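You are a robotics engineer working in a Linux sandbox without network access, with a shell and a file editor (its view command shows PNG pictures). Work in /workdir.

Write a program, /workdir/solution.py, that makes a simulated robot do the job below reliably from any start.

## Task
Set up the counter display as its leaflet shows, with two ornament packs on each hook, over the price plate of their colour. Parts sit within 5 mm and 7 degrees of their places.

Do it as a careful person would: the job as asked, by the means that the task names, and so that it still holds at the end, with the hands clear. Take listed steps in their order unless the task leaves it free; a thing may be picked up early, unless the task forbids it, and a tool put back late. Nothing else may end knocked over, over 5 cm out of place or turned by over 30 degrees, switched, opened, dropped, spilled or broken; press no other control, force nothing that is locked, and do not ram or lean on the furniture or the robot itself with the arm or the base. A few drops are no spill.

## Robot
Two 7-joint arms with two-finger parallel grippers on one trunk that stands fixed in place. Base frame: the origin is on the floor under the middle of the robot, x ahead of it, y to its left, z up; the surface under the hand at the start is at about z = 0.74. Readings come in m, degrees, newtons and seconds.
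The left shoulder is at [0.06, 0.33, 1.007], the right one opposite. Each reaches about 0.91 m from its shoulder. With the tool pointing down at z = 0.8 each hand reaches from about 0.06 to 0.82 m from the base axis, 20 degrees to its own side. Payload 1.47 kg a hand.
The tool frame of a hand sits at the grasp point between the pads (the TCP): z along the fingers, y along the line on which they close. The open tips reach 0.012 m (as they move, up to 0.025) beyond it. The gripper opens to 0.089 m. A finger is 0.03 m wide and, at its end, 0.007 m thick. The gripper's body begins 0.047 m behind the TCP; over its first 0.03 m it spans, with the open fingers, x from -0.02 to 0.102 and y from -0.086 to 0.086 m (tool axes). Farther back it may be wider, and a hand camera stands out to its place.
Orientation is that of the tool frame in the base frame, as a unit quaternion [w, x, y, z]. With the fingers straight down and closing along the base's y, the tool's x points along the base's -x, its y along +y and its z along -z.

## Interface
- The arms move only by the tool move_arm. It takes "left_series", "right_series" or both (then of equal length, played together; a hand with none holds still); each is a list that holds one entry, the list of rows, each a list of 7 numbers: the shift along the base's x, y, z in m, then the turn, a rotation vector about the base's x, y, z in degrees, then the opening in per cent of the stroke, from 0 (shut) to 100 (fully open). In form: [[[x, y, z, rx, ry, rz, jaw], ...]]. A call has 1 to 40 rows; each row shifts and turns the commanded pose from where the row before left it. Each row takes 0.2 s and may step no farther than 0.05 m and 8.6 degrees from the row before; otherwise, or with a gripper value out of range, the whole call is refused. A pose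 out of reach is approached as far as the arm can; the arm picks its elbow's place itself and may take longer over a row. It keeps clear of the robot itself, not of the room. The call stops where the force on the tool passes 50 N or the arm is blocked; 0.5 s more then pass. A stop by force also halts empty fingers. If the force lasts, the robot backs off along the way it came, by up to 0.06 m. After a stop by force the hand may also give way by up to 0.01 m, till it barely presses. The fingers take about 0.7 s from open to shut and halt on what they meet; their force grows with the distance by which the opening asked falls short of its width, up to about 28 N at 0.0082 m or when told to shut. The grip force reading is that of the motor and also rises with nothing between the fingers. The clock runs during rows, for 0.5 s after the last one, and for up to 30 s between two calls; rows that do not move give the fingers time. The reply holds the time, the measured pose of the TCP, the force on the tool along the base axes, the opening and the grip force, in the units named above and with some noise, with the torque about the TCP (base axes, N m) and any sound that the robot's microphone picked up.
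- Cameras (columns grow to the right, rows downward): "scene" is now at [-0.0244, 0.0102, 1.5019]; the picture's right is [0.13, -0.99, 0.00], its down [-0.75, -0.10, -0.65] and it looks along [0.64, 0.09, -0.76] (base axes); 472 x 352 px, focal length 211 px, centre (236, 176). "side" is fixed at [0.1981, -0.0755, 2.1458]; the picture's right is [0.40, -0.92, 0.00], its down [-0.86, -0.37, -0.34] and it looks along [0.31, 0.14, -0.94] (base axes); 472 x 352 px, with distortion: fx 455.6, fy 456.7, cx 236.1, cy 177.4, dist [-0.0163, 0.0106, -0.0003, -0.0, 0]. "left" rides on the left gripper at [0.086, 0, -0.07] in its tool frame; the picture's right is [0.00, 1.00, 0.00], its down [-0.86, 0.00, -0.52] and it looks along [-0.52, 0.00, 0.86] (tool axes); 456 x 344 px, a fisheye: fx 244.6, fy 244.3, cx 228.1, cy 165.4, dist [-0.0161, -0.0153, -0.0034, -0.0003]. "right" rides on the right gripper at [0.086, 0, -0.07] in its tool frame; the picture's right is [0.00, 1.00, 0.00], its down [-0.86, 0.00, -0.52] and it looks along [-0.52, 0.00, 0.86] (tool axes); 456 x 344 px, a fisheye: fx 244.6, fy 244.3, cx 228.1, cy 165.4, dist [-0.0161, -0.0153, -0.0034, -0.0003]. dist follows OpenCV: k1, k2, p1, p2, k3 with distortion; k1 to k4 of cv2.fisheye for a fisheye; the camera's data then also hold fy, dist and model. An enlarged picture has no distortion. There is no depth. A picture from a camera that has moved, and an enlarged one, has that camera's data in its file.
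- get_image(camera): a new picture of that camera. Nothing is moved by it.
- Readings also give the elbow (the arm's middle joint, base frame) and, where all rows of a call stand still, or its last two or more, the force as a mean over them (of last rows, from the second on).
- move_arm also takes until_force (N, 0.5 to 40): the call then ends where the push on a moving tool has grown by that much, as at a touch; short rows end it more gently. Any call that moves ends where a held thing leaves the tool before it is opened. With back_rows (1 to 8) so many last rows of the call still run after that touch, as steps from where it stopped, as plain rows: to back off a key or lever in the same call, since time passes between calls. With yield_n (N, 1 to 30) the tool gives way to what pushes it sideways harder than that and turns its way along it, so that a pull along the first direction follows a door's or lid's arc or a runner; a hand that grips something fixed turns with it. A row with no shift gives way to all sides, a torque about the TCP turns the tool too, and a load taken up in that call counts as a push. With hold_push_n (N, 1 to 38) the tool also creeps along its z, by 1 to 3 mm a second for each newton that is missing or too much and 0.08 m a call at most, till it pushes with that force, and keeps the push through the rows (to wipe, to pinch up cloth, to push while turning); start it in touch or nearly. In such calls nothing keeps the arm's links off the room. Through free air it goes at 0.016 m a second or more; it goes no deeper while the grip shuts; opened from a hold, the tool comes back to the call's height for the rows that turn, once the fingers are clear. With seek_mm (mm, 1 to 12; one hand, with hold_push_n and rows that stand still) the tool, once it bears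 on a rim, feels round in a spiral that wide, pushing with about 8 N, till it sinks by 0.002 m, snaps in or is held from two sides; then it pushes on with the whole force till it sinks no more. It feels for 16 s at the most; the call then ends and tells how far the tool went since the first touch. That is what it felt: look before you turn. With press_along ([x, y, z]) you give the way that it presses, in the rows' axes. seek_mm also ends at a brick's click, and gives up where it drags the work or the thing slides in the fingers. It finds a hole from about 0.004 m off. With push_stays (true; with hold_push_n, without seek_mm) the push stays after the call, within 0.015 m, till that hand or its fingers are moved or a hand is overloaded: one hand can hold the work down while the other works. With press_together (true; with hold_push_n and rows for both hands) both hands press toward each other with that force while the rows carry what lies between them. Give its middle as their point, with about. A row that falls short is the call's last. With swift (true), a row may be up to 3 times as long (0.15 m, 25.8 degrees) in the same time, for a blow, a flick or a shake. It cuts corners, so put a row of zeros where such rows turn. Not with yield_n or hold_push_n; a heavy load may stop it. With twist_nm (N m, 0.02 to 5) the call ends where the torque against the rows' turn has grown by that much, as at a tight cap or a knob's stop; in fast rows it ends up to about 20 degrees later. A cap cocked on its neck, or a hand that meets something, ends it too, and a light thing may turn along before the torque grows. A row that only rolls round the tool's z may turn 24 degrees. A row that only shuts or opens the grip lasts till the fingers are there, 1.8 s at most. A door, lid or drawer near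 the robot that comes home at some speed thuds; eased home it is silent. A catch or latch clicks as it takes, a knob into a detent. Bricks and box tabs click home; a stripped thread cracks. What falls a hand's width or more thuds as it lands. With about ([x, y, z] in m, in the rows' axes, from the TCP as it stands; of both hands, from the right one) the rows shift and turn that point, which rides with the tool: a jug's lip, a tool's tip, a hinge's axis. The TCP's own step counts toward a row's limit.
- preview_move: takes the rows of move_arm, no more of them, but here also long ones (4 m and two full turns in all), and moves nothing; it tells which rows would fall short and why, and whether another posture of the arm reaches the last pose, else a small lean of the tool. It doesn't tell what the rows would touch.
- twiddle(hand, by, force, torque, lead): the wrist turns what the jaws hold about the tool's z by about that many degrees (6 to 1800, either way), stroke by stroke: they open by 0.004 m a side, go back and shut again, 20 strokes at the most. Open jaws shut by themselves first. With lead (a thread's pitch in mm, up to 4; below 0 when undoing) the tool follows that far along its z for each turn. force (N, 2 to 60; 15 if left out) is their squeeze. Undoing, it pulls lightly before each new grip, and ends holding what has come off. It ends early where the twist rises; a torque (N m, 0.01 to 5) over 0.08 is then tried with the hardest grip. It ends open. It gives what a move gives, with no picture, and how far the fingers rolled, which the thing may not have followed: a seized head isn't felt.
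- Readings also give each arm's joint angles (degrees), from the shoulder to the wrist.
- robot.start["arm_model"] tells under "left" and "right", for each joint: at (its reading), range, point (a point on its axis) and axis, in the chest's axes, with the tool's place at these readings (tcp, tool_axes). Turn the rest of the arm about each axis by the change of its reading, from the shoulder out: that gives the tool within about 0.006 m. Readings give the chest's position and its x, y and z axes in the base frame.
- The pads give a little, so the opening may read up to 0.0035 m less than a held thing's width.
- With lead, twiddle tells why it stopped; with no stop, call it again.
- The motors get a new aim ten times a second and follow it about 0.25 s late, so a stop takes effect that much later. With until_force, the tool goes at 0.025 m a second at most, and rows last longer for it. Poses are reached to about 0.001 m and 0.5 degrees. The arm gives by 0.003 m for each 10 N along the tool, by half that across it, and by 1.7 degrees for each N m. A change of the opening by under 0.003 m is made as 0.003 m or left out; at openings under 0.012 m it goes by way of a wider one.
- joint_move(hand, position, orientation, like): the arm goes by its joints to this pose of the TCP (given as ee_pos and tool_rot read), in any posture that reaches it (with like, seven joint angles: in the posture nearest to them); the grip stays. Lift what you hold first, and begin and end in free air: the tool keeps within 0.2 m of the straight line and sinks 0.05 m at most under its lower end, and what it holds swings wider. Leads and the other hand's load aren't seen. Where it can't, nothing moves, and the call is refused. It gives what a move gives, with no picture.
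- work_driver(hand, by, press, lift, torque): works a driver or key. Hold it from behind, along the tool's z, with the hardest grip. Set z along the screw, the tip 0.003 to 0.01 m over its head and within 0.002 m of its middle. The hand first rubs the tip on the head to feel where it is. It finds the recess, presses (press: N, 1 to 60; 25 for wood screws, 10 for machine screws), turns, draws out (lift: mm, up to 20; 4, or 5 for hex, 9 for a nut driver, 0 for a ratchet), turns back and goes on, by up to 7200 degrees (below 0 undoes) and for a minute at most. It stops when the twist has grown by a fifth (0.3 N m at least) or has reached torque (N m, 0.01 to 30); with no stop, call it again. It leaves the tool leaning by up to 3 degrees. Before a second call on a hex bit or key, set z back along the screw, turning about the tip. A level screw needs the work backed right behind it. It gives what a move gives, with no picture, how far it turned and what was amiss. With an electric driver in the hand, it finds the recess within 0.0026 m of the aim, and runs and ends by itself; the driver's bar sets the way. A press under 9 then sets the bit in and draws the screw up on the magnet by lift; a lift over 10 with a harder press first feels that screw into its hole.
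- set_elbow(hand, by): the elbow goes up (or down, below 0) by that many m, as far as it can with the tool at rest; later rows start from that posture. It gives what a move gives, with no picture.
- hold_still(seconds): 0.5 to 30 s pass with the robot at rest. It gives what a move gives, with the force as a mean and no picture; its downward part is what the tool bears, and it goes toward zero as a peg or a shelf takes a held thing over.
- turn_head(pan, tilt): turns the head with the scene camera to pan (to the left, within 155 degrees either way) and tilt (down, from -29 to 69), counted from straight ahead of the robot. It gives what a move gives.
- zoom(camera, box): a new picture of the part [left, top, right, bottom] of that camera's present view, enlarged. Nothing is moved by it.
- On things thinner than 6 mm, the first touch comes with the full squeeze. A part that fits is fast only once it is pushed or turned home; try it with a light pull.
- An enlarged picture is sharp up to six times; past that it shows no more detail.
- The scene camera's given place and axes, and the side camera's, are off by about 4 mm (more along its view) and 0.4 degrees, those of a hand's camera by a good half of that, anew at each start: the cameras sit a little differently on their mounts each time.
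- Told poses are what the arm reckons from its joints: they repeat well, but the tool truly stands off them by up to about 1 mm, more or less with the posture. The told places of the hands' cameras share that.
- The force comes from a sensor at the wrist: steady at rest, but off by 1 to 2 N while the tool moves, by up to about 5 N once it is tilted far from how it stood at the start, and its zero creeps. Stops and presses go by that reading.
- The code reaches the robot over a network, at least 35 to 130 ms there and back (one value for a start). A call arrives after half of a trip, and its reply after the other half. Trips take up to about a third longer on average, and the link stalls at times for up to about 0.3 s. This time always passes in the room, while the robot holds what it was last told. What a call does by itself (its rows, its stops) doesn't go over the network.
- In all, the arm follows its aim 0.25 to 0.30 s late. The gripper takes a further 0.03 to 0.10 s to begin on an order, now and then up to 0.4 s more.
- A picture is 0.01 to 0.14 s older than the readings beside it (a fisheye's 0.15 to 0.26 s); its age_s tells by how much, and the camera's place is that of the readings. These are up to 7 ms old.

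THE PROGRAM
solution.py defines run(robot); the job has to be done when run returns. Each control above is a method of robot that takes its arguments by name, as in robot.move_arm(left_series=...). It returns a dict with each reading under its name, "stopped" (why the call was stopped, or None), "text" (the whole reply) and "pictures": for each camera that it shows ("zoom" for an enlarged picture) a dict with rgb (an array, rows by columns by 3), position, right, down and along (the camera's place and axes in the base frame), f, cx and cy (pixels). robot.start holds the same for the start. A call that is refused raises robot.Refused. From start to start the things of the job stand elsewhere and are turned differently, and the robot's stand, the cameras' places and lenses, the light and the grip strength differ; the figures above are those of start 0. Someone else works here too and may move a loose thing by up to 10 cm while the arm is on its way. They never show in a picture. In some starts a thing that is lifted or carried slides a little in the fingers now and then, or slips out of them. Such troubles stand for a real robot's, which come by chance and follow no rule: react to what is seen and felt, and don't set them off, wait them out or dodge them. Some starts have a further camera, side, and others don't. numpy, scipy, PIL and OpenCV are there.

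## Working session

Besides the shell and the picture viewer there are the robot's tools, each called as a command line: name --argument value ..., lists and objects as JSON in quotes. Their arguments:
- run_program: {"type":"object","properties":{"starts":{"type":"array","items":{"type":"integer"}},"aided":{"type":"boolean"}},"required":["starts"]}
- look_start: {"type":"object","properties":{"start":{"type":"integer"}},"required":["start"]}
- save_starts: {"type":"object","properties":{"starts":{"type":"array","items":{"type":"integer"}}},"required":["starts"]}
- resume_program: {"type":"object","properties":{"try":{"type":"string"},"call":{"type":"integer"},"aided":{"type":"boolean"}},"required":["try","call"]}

Start 0 reads:
time_s: 0.0
left_ee_pos: [0.3857, 0.2554, 1.0898]
left_tool_rot: [0.0, 0.0, 1.0, 0.0]
left_contact_force: [0.0, 0.0, 0.0]
left_ft_torque: [0.0, 0.0, 0.0]
left_opening: 0.0888
left_gripper_force: 0.2
left_joint angles: [59.5, -35.1, -32.8, 122.2, -18.2, 88.5, -147.8]
left_elbow: [0.017, 0.4592, 1.2721]
right_ee_pos: [0.4534, -0.0952, 1.0453]
right_tool_rot: [0.0, 0.0, 1.0, 0.0]
right_contact_force: [0.0, 0.0, 0.0]
right_ft_torque: [0.0, 0.0, 0.0]
right_opening: 0.0888
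right_gripper_force: 0.1
right_joint angles: [30.6, -4.2, 0.2, 108.7, 0.0, 75.4, -149.2]
right_elbow: [0.0869, -0.3138, 1.3029]
chest position: [0.0001, -0.0001, 1.007]
chest axes: [[1.0, 0.0, 0.0], [0.0, 1.0, 0.0], [0.0, 0.0, 1.0]]
head pan, tilt: [7.5, 49.5]
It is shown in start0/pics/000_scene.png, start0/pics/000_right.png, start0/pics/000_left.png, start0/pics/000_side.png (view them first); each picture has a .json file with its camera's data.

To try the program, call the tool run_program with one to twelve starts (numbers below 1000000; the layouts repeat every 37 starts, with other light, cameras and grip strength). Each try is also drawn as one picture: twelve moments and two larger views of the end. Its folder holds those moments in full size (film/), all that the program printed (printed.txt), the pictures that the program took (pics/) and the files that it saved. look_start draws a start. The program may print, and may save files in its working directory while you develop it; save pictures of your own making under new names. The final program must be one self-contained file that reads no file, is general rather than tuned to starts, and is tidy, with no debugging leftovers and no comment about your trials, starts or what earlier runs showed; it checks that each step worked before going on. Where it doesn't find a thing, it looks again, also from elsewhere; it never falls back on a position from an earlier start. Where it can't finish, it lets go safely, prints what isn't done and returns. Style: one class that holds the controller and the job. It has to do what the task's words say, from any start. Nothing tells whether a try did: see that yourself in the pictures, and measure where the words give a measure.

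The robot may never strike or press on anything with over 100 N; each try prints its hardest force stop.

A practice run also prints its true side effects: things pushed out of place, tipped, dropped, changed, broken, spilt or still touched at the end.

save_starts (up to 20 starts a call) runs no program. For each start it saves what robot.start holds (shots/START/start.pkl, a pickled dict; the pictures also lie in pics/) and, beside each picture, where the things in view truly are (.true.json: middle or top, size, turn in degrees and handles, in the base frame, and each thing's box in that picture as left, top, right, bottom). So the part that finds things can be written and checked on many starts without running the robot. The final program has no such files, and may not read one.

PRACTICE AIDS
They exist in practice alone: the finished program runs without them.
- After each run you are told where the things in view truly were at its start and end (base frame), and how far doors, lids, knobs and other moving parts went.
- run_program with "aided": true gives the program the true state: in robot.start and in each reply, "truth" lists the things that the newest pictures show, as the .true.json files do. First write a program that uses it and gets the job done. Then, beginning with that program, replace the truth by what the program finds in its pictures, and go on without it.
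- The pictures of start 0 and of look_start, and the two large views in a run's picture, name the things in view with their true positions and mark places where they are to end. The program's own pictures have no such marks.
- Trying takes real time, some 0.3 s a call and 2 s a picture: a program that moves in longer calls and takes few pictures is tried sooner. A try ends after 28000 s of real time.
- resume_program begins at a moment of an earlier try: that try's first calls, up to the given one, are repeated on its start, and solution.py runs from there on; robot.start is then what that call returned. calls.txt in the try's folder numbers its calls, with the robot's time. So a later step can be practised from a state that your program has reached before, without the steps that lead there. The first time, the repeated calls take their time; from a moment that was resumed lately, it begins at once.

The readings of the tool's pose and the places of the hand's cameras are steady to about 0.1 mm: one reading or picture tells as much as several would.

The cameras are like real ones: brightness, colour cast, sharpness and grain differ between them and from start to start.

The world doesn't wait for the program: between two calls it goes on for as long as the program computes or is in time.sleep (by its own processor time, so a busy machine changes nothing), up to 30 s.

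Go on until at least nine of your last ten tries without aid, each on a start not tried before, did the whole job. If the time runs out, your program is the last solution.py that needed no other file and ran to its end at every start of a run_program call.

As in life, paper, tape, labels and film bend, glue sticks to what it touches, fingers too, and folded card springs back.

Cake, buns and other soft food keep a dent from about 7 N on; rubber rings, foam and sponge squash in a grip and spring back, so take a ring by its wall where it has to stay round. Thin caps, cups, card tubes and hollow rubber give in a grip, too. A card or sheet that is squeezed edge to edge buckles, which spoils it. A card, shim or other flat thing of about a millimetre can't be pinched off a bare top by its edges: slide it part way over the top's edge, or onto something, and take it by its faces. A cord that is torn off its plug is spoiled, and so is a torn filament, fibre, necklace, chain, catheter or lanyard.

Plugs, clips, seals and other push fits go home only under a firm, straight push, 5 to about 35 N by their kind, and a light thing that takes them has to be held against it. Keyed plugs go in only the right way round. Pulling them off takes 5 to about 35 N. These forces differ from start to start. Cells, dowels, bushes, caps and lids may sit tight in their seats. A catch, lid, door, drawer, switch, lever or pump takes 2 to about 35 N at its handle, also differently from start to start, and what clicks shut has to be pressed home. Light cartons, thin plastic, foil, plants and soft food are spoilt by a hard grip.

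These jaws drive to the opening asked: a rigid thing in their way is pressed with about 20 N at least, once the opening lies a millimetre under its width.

```bash
cd /workdir; ls -laR . | head -50; cat start0/pics/*.json; nproc; free -g; python3 -c "import cv2, scipy, numpy; print(cv2.__version__, scipy.__version__, numpy.__version__)"
```

```text
.:
total 16
drwxr-xr-x  4 agent agent 4096 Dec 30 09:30 .
drwxr-xr-x 22 root  root  4096 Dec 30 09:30 ..
drwxr-xr-x  2 agent agent 4096 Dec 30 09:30 pics
drwxr-xr-x  3 agent agent 4096 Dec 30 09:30 start0

./pics:
total 8
drwxr-xr-x 2 agent agent 4096 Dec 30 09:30 .
drwxr-xr-x 4 agent agent 4096 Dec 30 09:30 ..

./start0:
total 12
drwxr-xr-x 3 agent agent 4096 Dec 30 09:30 .
drwxr-xr-x 4 agent agent 4096 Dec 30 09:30 ..
drwxr-xr-x 2 agent agent 4096 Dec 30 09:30 pics

./start0/pics:
total 996
drwxr-xr-x 2 agent agent   4096 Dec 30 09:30 .
drwxr-xr-x 3 agent agent   4096 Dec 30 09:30 ..
-rw-r--r-- 1 agent agent    271 Jan  1  1970 000_left.json
-rw-r--r-- 1 agent agent 214551 Jan  1  1970 000_left.png
-rw-r--r-- 1 agent agent    274 Jan  1  1970 000_right.json
-rw-r--r-- 1 agent agent 225906 Jan  1  1970 000_right.png
-rw-r--r-- 1 agent agent    198 Jan  1  1970 000_scene.json
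-rw-r--r-- 1 agent agent 247463 Jan  1  1970 000_scene.png
-rw-r--r-- 1 agent agent    276 Jan  1  1970 000_side.json
-rw-r--r-- 1 agent agent 296866 Jan  1  1970 000_side.png
{"position": [0.3001, 0.256, 1.1597], "right": [-0.0004, 1.0, -0.0002], "down": [0.8568, 0.0005, 0.5156], "along": [0.5156, 0.0, -0.8568], "f": 244.6, "cx": 228.1, "cy": 165.4, "fy": 244.3, "dist": [-0.0161, -0.0153, -0.0034, -0.0003], "model": "fisheye", "age_s": 0.193}{"position": [0.3681, -0.0956, 1.1146], "right": [0.0006, 1.0, 0.0002], "down": [0.8559, -0.0007, 0.517], "along": [0.517, -0.0001, -0.8559], "f": 244.6, "cx": 228.1, "cy": 165.4, "fy": 244.3, "dist": [-0.0161, -0.0153, -0.0034, -0.0003], "model": "fisheye", "age_s": 0.228}{"position": [-0.0244, 0.0102, 1.5019], "right": [0.131, -0.9914, 0.0], "down": [-0.7535, -0.0995, -0.6498], "along": [0.6442, 0.0851, -0.7601], "f": 211.4, "cx": 236.0, "cy": 176.0, "age_s": 0.032}{"position": [0.1981, -0.0755, 2.1458], "right": [0.3983, -0.9172, 0.0], "down": [-0.8624, -0.3745, -0.3405], "along": [0.3123, 0.1356, -0.9402], "f": 455.6, "cx": 236.1, "cy": 177.4, "fy": 456.7, "dist": [-0.0163, 0.0106, -0.0003, -0.0, 0], "model": "radial", "age_s": 0.046}2
               total        used        free      shared  buff/cache   available
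Mem:               3           0           3           0           0           3
Swap:              0           0           0
4.12.0 1.16.1 2.3.5
```

View /workdir/start0/pics/000_scene.png

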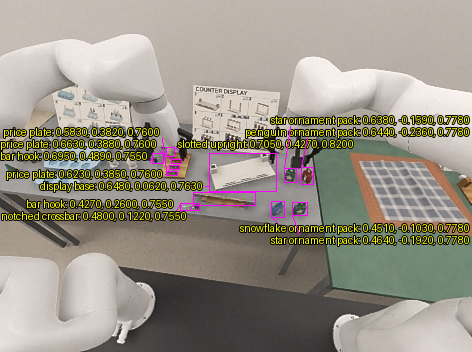

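View /workdir/start0/pics/000_side.png

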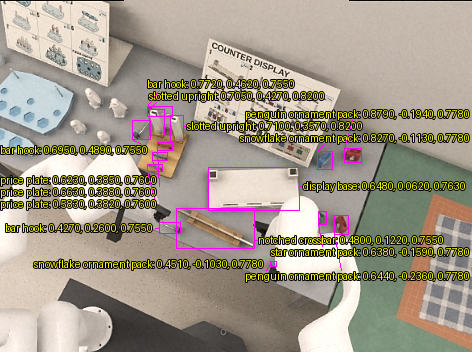

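View /workdir/start0/pics/000_left.png

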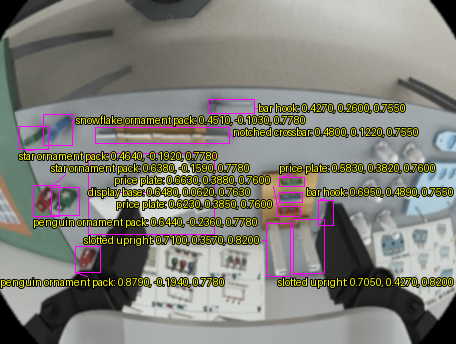

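View /workdir/start0/pics/000_right.png

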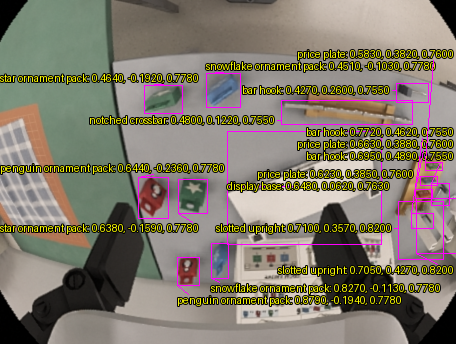

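save_starts --starts '[0,1,2,3,4,5,6,7,8,9,10,11,12,13,14,15,16,17,18,19]'

```text
shots/0: start.pkl, pics/000_scene.true.json, pics/000_right.true.json, pics/000_left.true.json, pics/000_side.true.json
shots/1: start.pkl, pics/000_scene.true.json, pics/000_right.true.json, pics/000_left.true.json, pics/000_side.true.json
shots/2: start.pkl, pics/000_scene.true.json, pics/000_right.true.json, pics/000_left.true.json, pics/000_side.true.json
shots/3: start.pkl, pics/000_scene.true.json, pics/000_right.true.json, pics/000_left.true.json, pics/000_side.true.json
shots/4: start.pkl, pics/000_scene.true.json, pics/000_right.true.json, pics/000_left.true.json, pics/000_side.true.json
shots/5: start.pkl, pics/000_scene.true.json, pics/000_right.true.json, pics/000_left.true.json, pics/000_side.true.json
shots/6: start.pkl, pics/000_scene.true.json, pics/000_right.true.json, pics/000_left.true.json, pics/000_side.true.json
shots/7: start.pkl, pics/000_scene.true.json, pics/000_right.true.json, pics/000_left.true.json, pics/000_side.true.json
shots/8: start.pkl, pics/000_scene.true.json, pics/000_right.true.json, pics/000_left.true.json, pics/000_side.true.json
shots/9: start.pkl, pics/000_scene.true.json, pics/000_right.true.json, pics/000_left.true.json, pics/000_side.true.json
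shots/10: start.pkl, pics/000_scene.true.json, pics/000_right.true.json, pics/000_left.true.json, pics/000_side.true.json
shots/11: start.pkl, pics/000_scene.true.json, pics/000_right.true.json, pics/000_left.true.json, pics/000_side.true.json
shots/12: start.pkl, pics/000_scene.true.json, pics/000_right.true.json, pics/000_left.true.json, pics/000_side.true.json
shots/13: start.pkl, pics/000_scene.true.json, pics/000_right.true.json, pics/000_left.true.json, pics/000_side.true.json
shots/14: start.pkl, pics/000_scene.true.json, pics/000_right.true.json, pics/000_left.true.json, pics/000_side.true.json
shots/15: start.pkl, pics/000_scene.true.json, pics/000_right.true.json, pics/000_left.true.json, pics/000_side.true.json
shots/16: start.pkl, pics/000_scene.true.json, pics/000_right.true.json, pics/000_left.true.json, pics/000_side.true.json
shots/17: start.pkl, pics/000_scene.true.json, pics/000_right.true.json, pics/000_left.true.json, pics/000_side.true.json
shots/18: start.pkl, pics/000_scene.true.json, pics/000_right.true.json, pics/000_left.true.json, pics/000_side.true.json
shots/19: start.pkl, pics/000_scene.true.json, pics/000_right.true.json, pics/000_left.true.json, pics/000_side.true.json
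```

```bash
cd /workdir; ls -R shots/0; for c in scene side left right; do echo $c; cat shots/0/pics/000_$c.true.json; echo; done; python3 -c "
import pickle
s=pickle.load(open('shots/0/start.pkl','rb'))
for k,v in s.items():
    if k=='pictures':
        for c,p in v.items(): print(c,{a:(b if a!='rgb' else b.shape) for a,b in p.items()})
    else: print(k,':',v)
"
```

```text
shots/0:
pics
start.pkl

shots/0/pics:
000_left.json
000_left.png
000_left.true.json
000_right.json
000_right.png
000_right.true.json
000_scene.json
000_scene.png
000_scene.true.json
000_side.json
000_side.png
000_side.true.json
scene
{"time_s": 0.0, "things": [{"name": "display base", "centre": [0.648, 0.062, 0.763], "size": [0.29, 0.13, 0.046], "yaw": -64.0, "tilt": 0, "foot_top_z": [0.74, 0.786], "box": [209, 153, 276, 191]}, {"name": "slotted upright", "centre": [0.705, 0.427, 0.82], "size": [0.02, 0.02, 0.15], "yaw": -85.0, "tilt": 0, "foot_top_z": [0.745, 0.895], "box": [166, 147, 174, 156]}, {"name": "slotted upright", "centre": [0.71, 0.357, 0.82], "size": [0.02, 0.02, 0.15], "yaw": 95.0, "tilt": 0, "foot_top_z": [0.745, 0.895]}, {"name": "notched crossbar", "centre": [0.48, 0.122, 0.755], "size": [0.265, 0.006, 0.022], "yaw": -92.0, "tilt": 0, "foot_top_z": [0.744, 0.766], "box": [193, 192, 255, 205]}, {"name": "bar hook", "centre": [0.695, 0.489, 0.755], "size": [0.016, 0.081, 0.031], "yaw": 80.0, "tilt": 0, "foot_top_z": [0.739, 0.77], "box": [152, 153, 163, 163]}, {"name": "snowflake ornament pack", "centre": [0.827, -0.113, 0.778], "size": [0.044, 0.018, 0.076], "yaw": 155.0, "tilt": 0, "foot_top_z": [0.74, 0.816]}, {"name": "snowflake ornament pack", "centre": [0.451, -0.103, 0.778], "size": [0.044, 0.018, 0.076], "yaw": 127.0, "tilt": 0, "foot_top_z": [0.74, 0.816], "box": [271, 201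, 284, 217]}, {"name": "price plate", "centre": [0.623, 0.385, 0.76], "size": [0.046, 0.004, 0.03], "yaw": -85.0, "tilt": 0, "foot_top_z": [0.745, 0.775], "box": [169, 165, 179, 169]}, {"name": "bar hook", "centre": [0.427, 0.26, 0.755], "size": [0.016, 0.081, 0.031], "yaw": -179.0, "tilt": 0, "foot_top_z": [0.739, 0.77], "box": [180, 203, 199, 210]}, {"name": "penguin ornament pack", "centre": [0.879, -0.194, 0.778], "size": [0.044, 0.018, 0.076], "yaw": -78.0, "tilt": 0, "foot_top_z": [0.74, 0.816]}, {"name": "penguin ornament pack", "centre": [0.644, -0.236, 0.778], "size": [0.044, 0.018, 0.076], "yaw": -140.0, "tilt": 0, "foot_top_z": [0.74, 0.816], "box": [301, 167, 313, 184]}, {"name": "price plate", "centre": [0.663, 0.388, 0.76], "size": [0.046, 0.004, 0.03], "yaw": -85.0, "tilt": 0, "foot_top_z": [0.745, 0.775], "box": [171, 159, 181, 163]}, {"name": "bar hook", "centre": [0.772, 0.462, 0.755], "size": [0.016, 0.081, 0.031], "yaw": 14.0, "tilt": 0, "foot_top_z": [0.739, 0.77]}, {"name": "star ornament pack", "centre": [0.464, -0.192, 0.778], "size": [0.044, 0.018, 0.076], "yaw": -77.0, "tilt": 0, "foot_top_z": [0.74, 0.816], "box": [292, 202, 307, 215]}, {"name": "star ornament pack", "centre": [0.638, -0.159, 0.778], "size": [0.044, 0.018, 0.076], "yaw": 75.0, "tilt": 0, "foot_top_z": [0.74, 0.816], "box": [284, 168, 296, 182]}, {"name": "price plate", "centre": [0.583, 0.382, 0.76], "size": [0.046, 0.004, 0.03], "yaw": -85.0, "tilt": 0, "foot_top_z": [0.745, 0.775], "box": [166, 171, 177, 175]}]}
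side
{"time_s": 0.0, "things": [{"name": "display base", "centre": [0.648, 0.062, 0.763], "size": [0.29, 0.13, 0.046], "yaw": -64.0, "tilt": 0, "foot_top_z": [0.74, 0.786], "box": [208, 167, 299, 210]}, {"name": "slotted upright", "centre": [0.705, 0.427, 0.82], "size": [0.02, 0.02, 0.15], "yaw": -85.0, "tilt": 0, "foot_top_z": [0.745, 0.895], "box": [149, 109, 164, 135]}, {"name": "slotted upright", "centre": [0.71, 0.357, 0.82], "size": [0.02, 0.02, 0.15], "yaw": 95.0, "tilt": 0, "foot_top_z": [0.745, 0.895], "box": [170, 115, 183, 141]}, {"name": "notched crossbar", "centre": [0.48, 0.122, 0.755], "size": [0.265, 0.006, 0.022], "yaw": -92.0, "tilt": 0, "foot_top_z": [0.744, 0.766], "box": [176, 208, 254, 248]}, {"name": "bar hook", "centre": [0.695, 0.489, 0.755], "size": [0.016, 0.081, 0.031], "yaw": 80.0, "tilt": 0, "foot_top_z": [0.739, 0.77], "box": [132, 120, 150, 139]}, {"name": "snowflake ornament pack", "centre": [0.827, -0.113, 0.778], "size": [0.044, 0.018, 0.076], "yaw": 155.0, "tilt": 0, "foot_top_z": [0.74, 0.816], "box": [317, 151, 332, 169]}, {"name": "snowflake ornament pack", "centre": [0.451, -0.103, 0.778], "size": [0.044, 0.018, 0.076], "yaw": 127.0, "tilt": 0, "foot_top_z": [0.74, 0.816], "box": [270, 261, 276, 266]}, {"name": "price plate", "centre": [0.623, 0.385, 0.76], "size": [0.046, 0.004, 0.03], "yaw": -85.0, "tilt": 0, "foot_top_z": [0.745, 0.775], "box": [152, 152, 167, 160]}, {"name": "bar hook", "centre": [0.427, 0.26, 0.755], "size": [0.016, 0.081, 0.031], "yaw": -179.0, "tilt": 0, "foot_top_z": [0.739, 0.77], "box": [159, 222, 180, 233]}, {"name": "penguin ornament pack", "centre": [0.879, -0.194, 0.778], "size": [0.044, 0.018, 0.076], "yaw": -78.0, "tilt": 0, "foot_top_z": [0.74, 0.816], "box": [344, 148, 361, 162]}, {"name": "penguin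 ornament pack", "centre": [0.644, -0.236, 0.778], "size": [0.044, 0.018, 0.076], "yaw": -140.0, "tilt": 0, "foot_top_z": [0.74, 0.816], "box": [334, 215, 348, 234]}, {"name": "price plate", "centre": [0.663, 0.388, 0.76], "size": [0.046, 0.004, 0.03], "yaw": -85.0, "tilt": 0, "foot_top_z": [0.745, 0.775], "box": [157, 142, 172, 150]}, {"name": "bar hook", "centre": [0.772, 0.462, 0.755], "size": [0.016, 0.081, 0.031], "yaw": 14.0, "tilt": 0, "foot_top_z": [0.739, 0.77], "box": [147, 106, 172, 116]}, {"name": "star ornament pack", "centre": [0.464, -0.192, 0.778], "size": [0.044, 0.018, 0.076], "yaw": -77.0, "tilt": 0, "foot_top_z": [0.74, 0.816]}, {"name": "star ornament pack", "centre": [0.638, -0.159, 0.778], "size": [0.044, 0.018, 0.076], "yaw": 75.0, "tilt": 0, "foot_top_z": [0.74, 0.816], "box": [318, 211, 326, 224]}, {"name": "price plate", "centre": [0.583, 0.382, 0.76], "size": [0.046, 0.004, 0.03], "yaw": -85.0, "tilt": 0, "foot_top_z": [0.745, 0.775], "box": [147, 164, 162, 171]}]}
left
{"time_s": 0.0, "things": [{"name": "display base", "centre": [0.648, 0.062, 0.763], "size": [0.29, 0.13, 0.046], "yaw": -64.0, "tilt": 0, "foot_top_z": [0.74, 0.786], "box": [88, 153, 214, 234]}, {"name": "slotted upright", "centre": [0.705, 0.427, 0.82], "size": [0.02, 0.02, 0.15], "yaw": -85.0, "tilt": 0, "foot_top_z": [0.745, 0.895], "box": [293, 219, 324, 273]}, {"name": "slotted upright", "centre": [0.71, 0.357, 0.82], "size": [0.02, 0.02, 0.15], "yaw": 95.0, "tilt": 0, "foot_top_z": [0.745, 0.895], "box": [266, 223, 290, 276]}, {"name": "notched crossbar", "centre": [0.48, 0.122, 0.755], "size": [0.265, 0.006, 0.022], "yaw": -92.0, "tilt": 0, "foot_top_z": [0.744, 0.766], "box": [95, 127, 229, 143]}, {"name": "bar hook", "centre": [0.695, 0.489, 0.755], "size": [0.016, 0.081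, 0.031], "yaw": 80.0, "tilt": 0, "foot_top_z": [0.739, 0.77], "box": [318, 200, 333, 225]}, {"name": "snowflake ornament pack", "centre": [0.827, -0.113, 0.778], "size": [0.044, 0.018, 0.076], "yaw": 155.0, "tilt": 0, "foot_top_z": [0.74, 0.816]}, {"name": "snowflake ornament pack", "centre": [0.451, -0.103, 0.778], "size": [0.044, 0.018, 0.076], "yaw": 127.0, "tilt": 0, "foot_top_z": [0.74, 0.816], "box": [43, 114, 72, 145]}, {"name": "price plate", "centre": [0.623, 0.385, 0.76], "size": [0.046, 0.004, 0.03], "yaw": -85.0, "tilt": 0, "foot_top_z": [0.745, 0.775], "box": [279, 192, 302, 202]}, {"name": "bar hook", "centre": [0.427, 0.26, 0.755], "size": [0.016, 0.081, 0.031], "yaw": -179.0, "tilt": 0, "foot_top_z": [0.739, 0.77], "box": [208, 99, 254, 113]}, {"name": "penguin ornament pack", "centre": [0.879, -0.194, 0.778], "size": [0.044, 0.018, 0.076], "yaw": -78.0, "tilt": 0, "foot_top_z": [0.74, 0.816], "box": [75, 246, 100, 272]}, {"name": "penguin ornament pack", "centre": [0.644, -0.236, 0.778], "size": [0.044, 0.018, 0.076], "yaw": -140.0, "tilt": 0, "foot_top_z": [0.74, 0.816], "box": [33, 185, 59, 216]}, {"name": "price plate", "centre": [0.663, 0.388, 0.76], "size": [0.046, 0.004, 0.03], "yaw": -85.0, "tilt": 0, "foot_top_z": [0.745, 0.775], "box": [277, 206, 300, 216]}, {"name": "bar hook", "centre": [0.772, 0.462, 0.755], "size": [0.016, 0.081, 0.031], "yaw": 14.0, "tilt": 0, "foot_top_z": [0.739, 0.77]}, {"name": "star ornament pack", "centre": [0.464, -0.192, 0.778], "size": [0.044, 0.018, 0.076], "yaw": -77.0, "tilt": 0, "foot_top_z": [0.74, 0.816], "box": [19, 126, 48, 149]}, {"name": "star ornament pack", "centre": [0.638, -0.159, 0.778], "size": [0.044, 0.018, 0.076], "yaw": 75.0, "tilt": 0, "foot_top_z": [0.74, 0.816], "box": [51, 187, 79, 215]}, {"name":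 "price plate", "centre": [0.583, 0.382, 0.76], "size": [0.046, 0.004, 0.03], "yaw": -85.0, "tilt": 0, "foot_top_z": [0.745, 0.775], "box": [279, 177, 304, 186]}]}
right
{"time_s": 0.0, "things": [{"name": "display base", "centre": [0.648, 0.062, 0.763], "size": [0.29, 0.13, 0.046], "yaw": -64.0, "tilt": 0, "foot_top_z": [0.74, 0.786], "box": [227, 131, 381, 244]}, {"name": "slotted upright", "centre": [0.705, 0.427, 0.82], "size": [0.02, 0.02, 0.15], "yaw": -85.0, "tilt": 0, "foot_top_z": [0.745, 0.895], "box": [416, 198, 458, 253]}, {"name": "slotted upright", "centre": [0.71, 0.357, 0.82], "size": [0.02, 0.02, 0.15], "yaw": 95.0, "tilt": 0, "foot_top_z": [0.745, 0.895], "box": [398, 201, 443, 259]}, {"name": "notched crossbar", "centre": [0.48, 0.122, 0.755], "size": [0.265, 0.006, 0.022], "yaw": -92.0, "tilt": 0, "foot_top_z": [0.744, 0.766], "box": [281, 100, 412, 124]}, {"name": "bar hook", "centre": [0.695, 0.489, 0.755], "size": [0.016, 0.081, 0.031], "yaw": 80.0, "tilt": 0, "foot_top_z": [0.739, 0.77], "box": [431, 183, 449, 205]}, {"name": "snowflake ornament pack", "centre": [0.827, -0.113, 0.778], "size": [0.044, 0.018, 0.076], "yaw": 155.0, "tilt": 0, "foot_top_z": [0.74, 0.816], "box": [211, 243, 228, 278]}, {"name": "snowflake ornament pack", "centre": [0.451, -0.103, 0.778], "size": [0.044, 0.018, 0.076], "yaw": 127.0, "tilt": 0, "foot_top_z": [0.74, 0.816], "box": [206, 73, 240, 107]}, {"name": "price plate", "centre": [0.623, 0.385, 0.76], "size": [0.046, 0.004, 0.03], "yaw": -85.0, "tilt": 0, "foot_top_z": [0.745, 0.775], "box": [420, 176, 437, 185]}, {"name": "bar hook", "centre": [0.427, 0.26, 0.755], "size": [0.016, 0.081, 0.031], "yaw": -179.0, "tilt": 0, "foot_top_z": [0.739, 0.77], "box": [396, 83, 428, 102]}, {"name": "penguin ornament pack", "centre":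 [0.879, -0.194, 0.778], "size": [0.044, 0.018, 0.076], "yaw": -78.0, "tilt": 0, "foot_top_z": [0.74, 0.816], "box": [177, 257, 199, 285]}, {"name": "penguin ornament pack", "centre": [0.644, -0.236, 0.778], "size": [0.044, 0.018, 0.076], "yaw": -140.0, "tilt": 0, "foot_top_z": [0.74, 0.816], "box": [138, 177, 168, 218]}, {"name": "price plate", "centre": [0.663, 0.388, 0.76], "size": [0.046, 0.004, 0.03], "yaw": -85.0, "tilt": 0, "foot_top_z": [0.745, 0.775], "box": [415, 189, 432, 198]}, {"name": "bar hook", "centre": [0.772, 0.462, 0.755], "size": [0.016, 0.081, 0.031], "yaw": 14.0, "tilt": 0, "foot_top_z": [0.739, 0.77], "box": [411, 213, 433, 228]}, {"name": "star ornament pack", "centre": [0.464, -0.192, 0.778], "size": [0.044, 0.018, 0.076], "yaw": -77.0, "tilt": 0, "foot_top_z": [0.74, 0.816], "box": [144, 85, 182, 113]}, {"name": "star ornament pack", "centre": [0.638, -0.159, 0.778], "size": [0.044, 0.018, 0.076], "yaw": 75.0, "tilt": 0, "foot_top_z": [0.74, 0.816], "box": [178, 179, 207, 213]}, {"name": "price plate", "centre": [0.583, 0.382, 0.76], "size": [0.046, 0.004, 0.03], "yaw": -85.0, "tilt": 0, "foot_top_z": [0.745, 0.775], "box": [425, 162, 442, 170]}]}
stopped : None
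text : time_s: 0.0
left_ee_pos: [0.3857, 0.2554, 1.0898]
left_tool_rot: [0.0, 0.0, 1.0, 0.0]
left_contact_force: [0.0, 0.0, 0.0]
left_ft_torque: [0.0, 0.0, 0.0]
left_opening: 0.0888
left_gripper_force: 0.2
left_joint angles: [59.5, -35.1, -32.8, 122.2, -18.2, 88.5, -147.8]
left_elbow: [0.017, 0.4592, 1.2721]
right_ee_pos: [0.4534, -0.0952, 1.0453]
right_tool_rot: [0.0, 0.0, 1.0, 0.0]
right_contact_force: [0.0, 0.0, 0.0]
right_ft_torque: [0.0, 0.0, 0.0]
right_opening: 0.0888
right_gripper_force: 0.1
right_joint angles: [30.6, -4.2, 0.2, 108.7, 0.0, 75.4, -149.2]
right_elbow: [0.0869, -0.3138, 1.3029]
chest position: [0.0001, -0.0001, 1.007]
chest axes: [[1.0, 0.0, 0.0], [0.0, 1.0, 0.0], [0.0, 0.0, 1.0]]
head pan, tilt: [7.5, 49.5]
time_s : 0.0
left_ee_pos : [0.3857, 0.2554, 1.0898]
left_tool_rot : [0.0, 0.0, 1.0, 0.0]
left_contact_force : [0.0, 0.0, 0.0]
left_ft_torque : [0.0, 0.0, 0.0]
left_opening : 0.0888
left_gripper_force : 0.2
left_joint angles : [59.5, -35.1, -32.8, 122.2, -18.2, 88.5, -147.8]
left_elbow : [0.017, 0.4592, 1.2721]
right_ee_pos : [0.4534, -0.0952, 1.0453]
right_tool_rot : [0.0, 0.0, 1.0, 0.0]
right_contact_force : [0.0, 0.0, 0.0]
right_ft_torque : [0.0, 0.0, 0.0]
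right_opening : 0.0888
right_gripper_force : 0.1
right_joint angles : [30.6, -4.2, 0.2, 108.7, 0.0, 75.4, -149.2]
right_elbow : [0.0869, -0.3138, 1.3029]
chest position : [0.0001, -0.0001, 1.007]
chest axes : [[1.0, 0.0, 0.0], [0.0, 1.0, 0.0], [0.0, 0.0, 1.0]]
head pan, tilt : [7.5, 49.5]
scene {'position': array([-0.0244,  0.0102,  1.5019]), 'right': array([ 0.131 , -0.9914,  0.    ]), 'down': array([-0.7535, -0.0995, -0.6498]), 'along': array([ 0.6442,  0.0851, -0.7601]), 'f': 211.4, 'cx': 236.0, 'cy': 176.0, 'age_s': 0.032, 'rgb': (352, 472, 3)}
right {'position': array([ 0.3681, -0.0956,  1.1146]), 'right': array([6.e-04, 1.e+00, 2.e-04]), 'down': array([ 8.559e-01, -7.000e-04,  5.170e-01]), 'along': array([ 5.170e-01, -1.000e-04, -8.559e-01]), 'f': 244.6, 'cx': 228.1, 'cy': 165.4, 'fy': 244.3, 'dist': array([-0.0161, -0.0153, -0.0034, -0.0003]), 'model': 'fisheye', 'age_s': 0.228, 'rgb': (344, 456, 3)}
left {'position': array([0.3001, 0.256 , 1.1597]), 'right': array([-4.e-04,  1.e+00, -2.e-04]), 'down': array([8.568e-01, 5.000e-04, 5.156e-01]), 'along': array([ 0.5156,  0.    , -0.8568]), 'f': 244.6, 'cx': 228.1, 'cy': 165.4, 'fy': 244.3, 'dist': array([-0.0161, -0.0153, -0.0034, -0.0003]), 'model': 'fisheye', 'age_s': 0.193, 'rgb': (344, 456, 3)}
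side {'position': array([ 0.1981, -0.0755,  2.1458]), 'right': array([ 0.3983, -0.9172,  0.    ]), 'down': array([-0.8624, -0.3745, -0.3405]), 'along': array([ 0.3123,  0.1356, -0.9402]), 'f': 455.6, 'cx': 236.1, 'cy': 177.4, 'fy': 456.7, 'dist': array([-0.0163,  0.0106, -0.0003, -0.    ,  0.    ]), 'model': 'radial', 'age_s': 0.046, 'rgb': (352, 472, 3)}
arm_model : {'left': {'at': [59.47, -35.13, -32.84, 122.18, -18.17, 88.52, -147.82], 'range': [[-175.0, 175.0], [-116.0, 118.0], [-175.0, 175.0], [-3.0, 181.0], [-175.0, 175.0], [-95.0, 178.0], [-175.0, 175.0]], 'point': [[0.06, 0.33, 0.0], [0.06, 0.33, 0.0], [-0.0256, 0.4752, 0.2396], [0.0172, 0.4586, 0.265], [0.3216, 0.2959, 0.3296], [0.3216, 0.2959, 0.3296], [0.3859, 0.2555, 0.2325]], 'axis': [[0.0, 0.0, -1.0], [0.8614, 0.508, 0.0], [0.2923, -0.4956, -0.8179], [0.4984, 0.8088, -0.312], [-0.8465, 0.5318, 0.0264], [0.532, 0.8468, -0.0003], [0.0007, -0.0001, 1.0]], 'slides': [False, False, False, False, False, False, False], 'tcp': [0.3858, 0.2555, 0.0827], 'tool_axes': [[-1.0, -0.0006, 0.0007], [-0.0006, 1.0, 0.0001], [-0.0007, 0.0001, -1.0]]}, 'right': {'at': [30.55, -4.19, 0.24, 108.74, 0.03, 75.4, -149.19], 'range': [[-175.0, 175.0], [-116.0, 118.0], [-175.0, 175.0], [-3.0, 181.0], [-175.0, 175.0], [-95.0, 178.0], [-175.0, 175.0]], 'point': [[0.06, -0.33, 0.0], [0.06, -0.33, 0.0], [0.0416, -0.3409, 0.2922], [0.0865, -0.3141, 0.2961], [0.3881, -0.1344, 0.285], [0.3881, -0.1344, 0.285], [0.4534, -0.0954, 0.1881]], 'axis': [[0.0, 0.0, 1.0], [-0.5083, 0.8612, 0.0], [-0.0629, -0.0371, 0.9973], [-0.5119, 0.859, -0.0003], [0.8315, 0.4955, -0.2512], [-0.5118, 0.8591, 0.0003], [0.0007, 0.0007, -1.0]], 'slides': [False, False, False, False, False, False, False], 'tcp': [0.4535, -0.0953, 0.0383], 'tool_axes': [[-1.0, 0.0005, -0.0007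], [0.0005, 1.0, 0.0007], [0.0007, 0.0007, -1.0]]}}
```

save_starts --starts '[20,21,22,23,24,25,26,27,28,29,30,31,32,33,34,35,36]'

```text
shots/20: start.pkl, pics/000_scene.true.json, pics/000_right.true.json, pics/000_left.true.json, pics/000_side.true.json
shots/21: start.pkl, pics/000_scene.true.json, pics/000_right.true.json, pics/000_left.true.json, pics/000_side.true.json
shots/22: start.pkl, pics/000_scene.true.json, pics/000_right.true.json, pics/000_left.true.json, pics/000_side.true.json
shots/23: start.pkl, pics/000_scene.true.json, pics/000_right.true.json, pics/000_left.true.json, pics/000_side.true.json
shots/24: start.pkl, pics/000_scene.true.json, pics/000_right.true.json, pics/000_left.true.json, pics/000_side.true.json
shots/25: start.pkl, pics/000_scene.true.json, pics/000_right.true.json, pics/000_left.true.json, pics/000_side.true.json
shots/26: start.pkl, pics/000_scene.true.json, pics/000_right.true.json, pics/000_left.true.json, pics/000_side.true.json
shots/27: start.pkl, pics/000_scene.true.json, pics/000_right.true.json, pics/000_left.true.json, pics/000_side.true.json
shots/28: start.pkl, pics/000_scene.true.json, pics/000_right.true.json, pics/000_left.true.json, pics/000_side.true.json
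shots/29: start.pkl, pics/000_scene.true.json, pics/000_right.true.json, pics/000_left.true.json, pics/000_side.true.json
shots/30: start.pkl, pics/000_scene.true.json, pics/000_right.true.json, pics/000_left.true.json, pics/000_side.true.json
shots/31: start.pkl, pics/000_scene.true.json, pics/000_right.true.json, pics/000_left.true.json, pics/000_side.true.json
shots/32: start.pkl, pics/000_scene.true.json, pics/000_right.true.json, pics/000_left.true.json, pics/000_side.true.json
shots/33: start.pkl, pics/000_scene.true.json, pics/000_right.true.json, pics/000_left.true.json, pics/000_side.true.json
shots/34: start.pkl, pics/000_scene.true.json, pics/000_right.true.json, pics/000_left.true.json, pics/000_side.true.json
shots/35: start.pkl, pics/000_scene.true.json, pics/000_right.true.json, pics/000_left.true.json, pics/000_side.true.json
shots/36: start.pkl, pics/000_scene.true.json, pics/000_right.true.json, pics/000_left.true.json, pics/000_side.true.json
```

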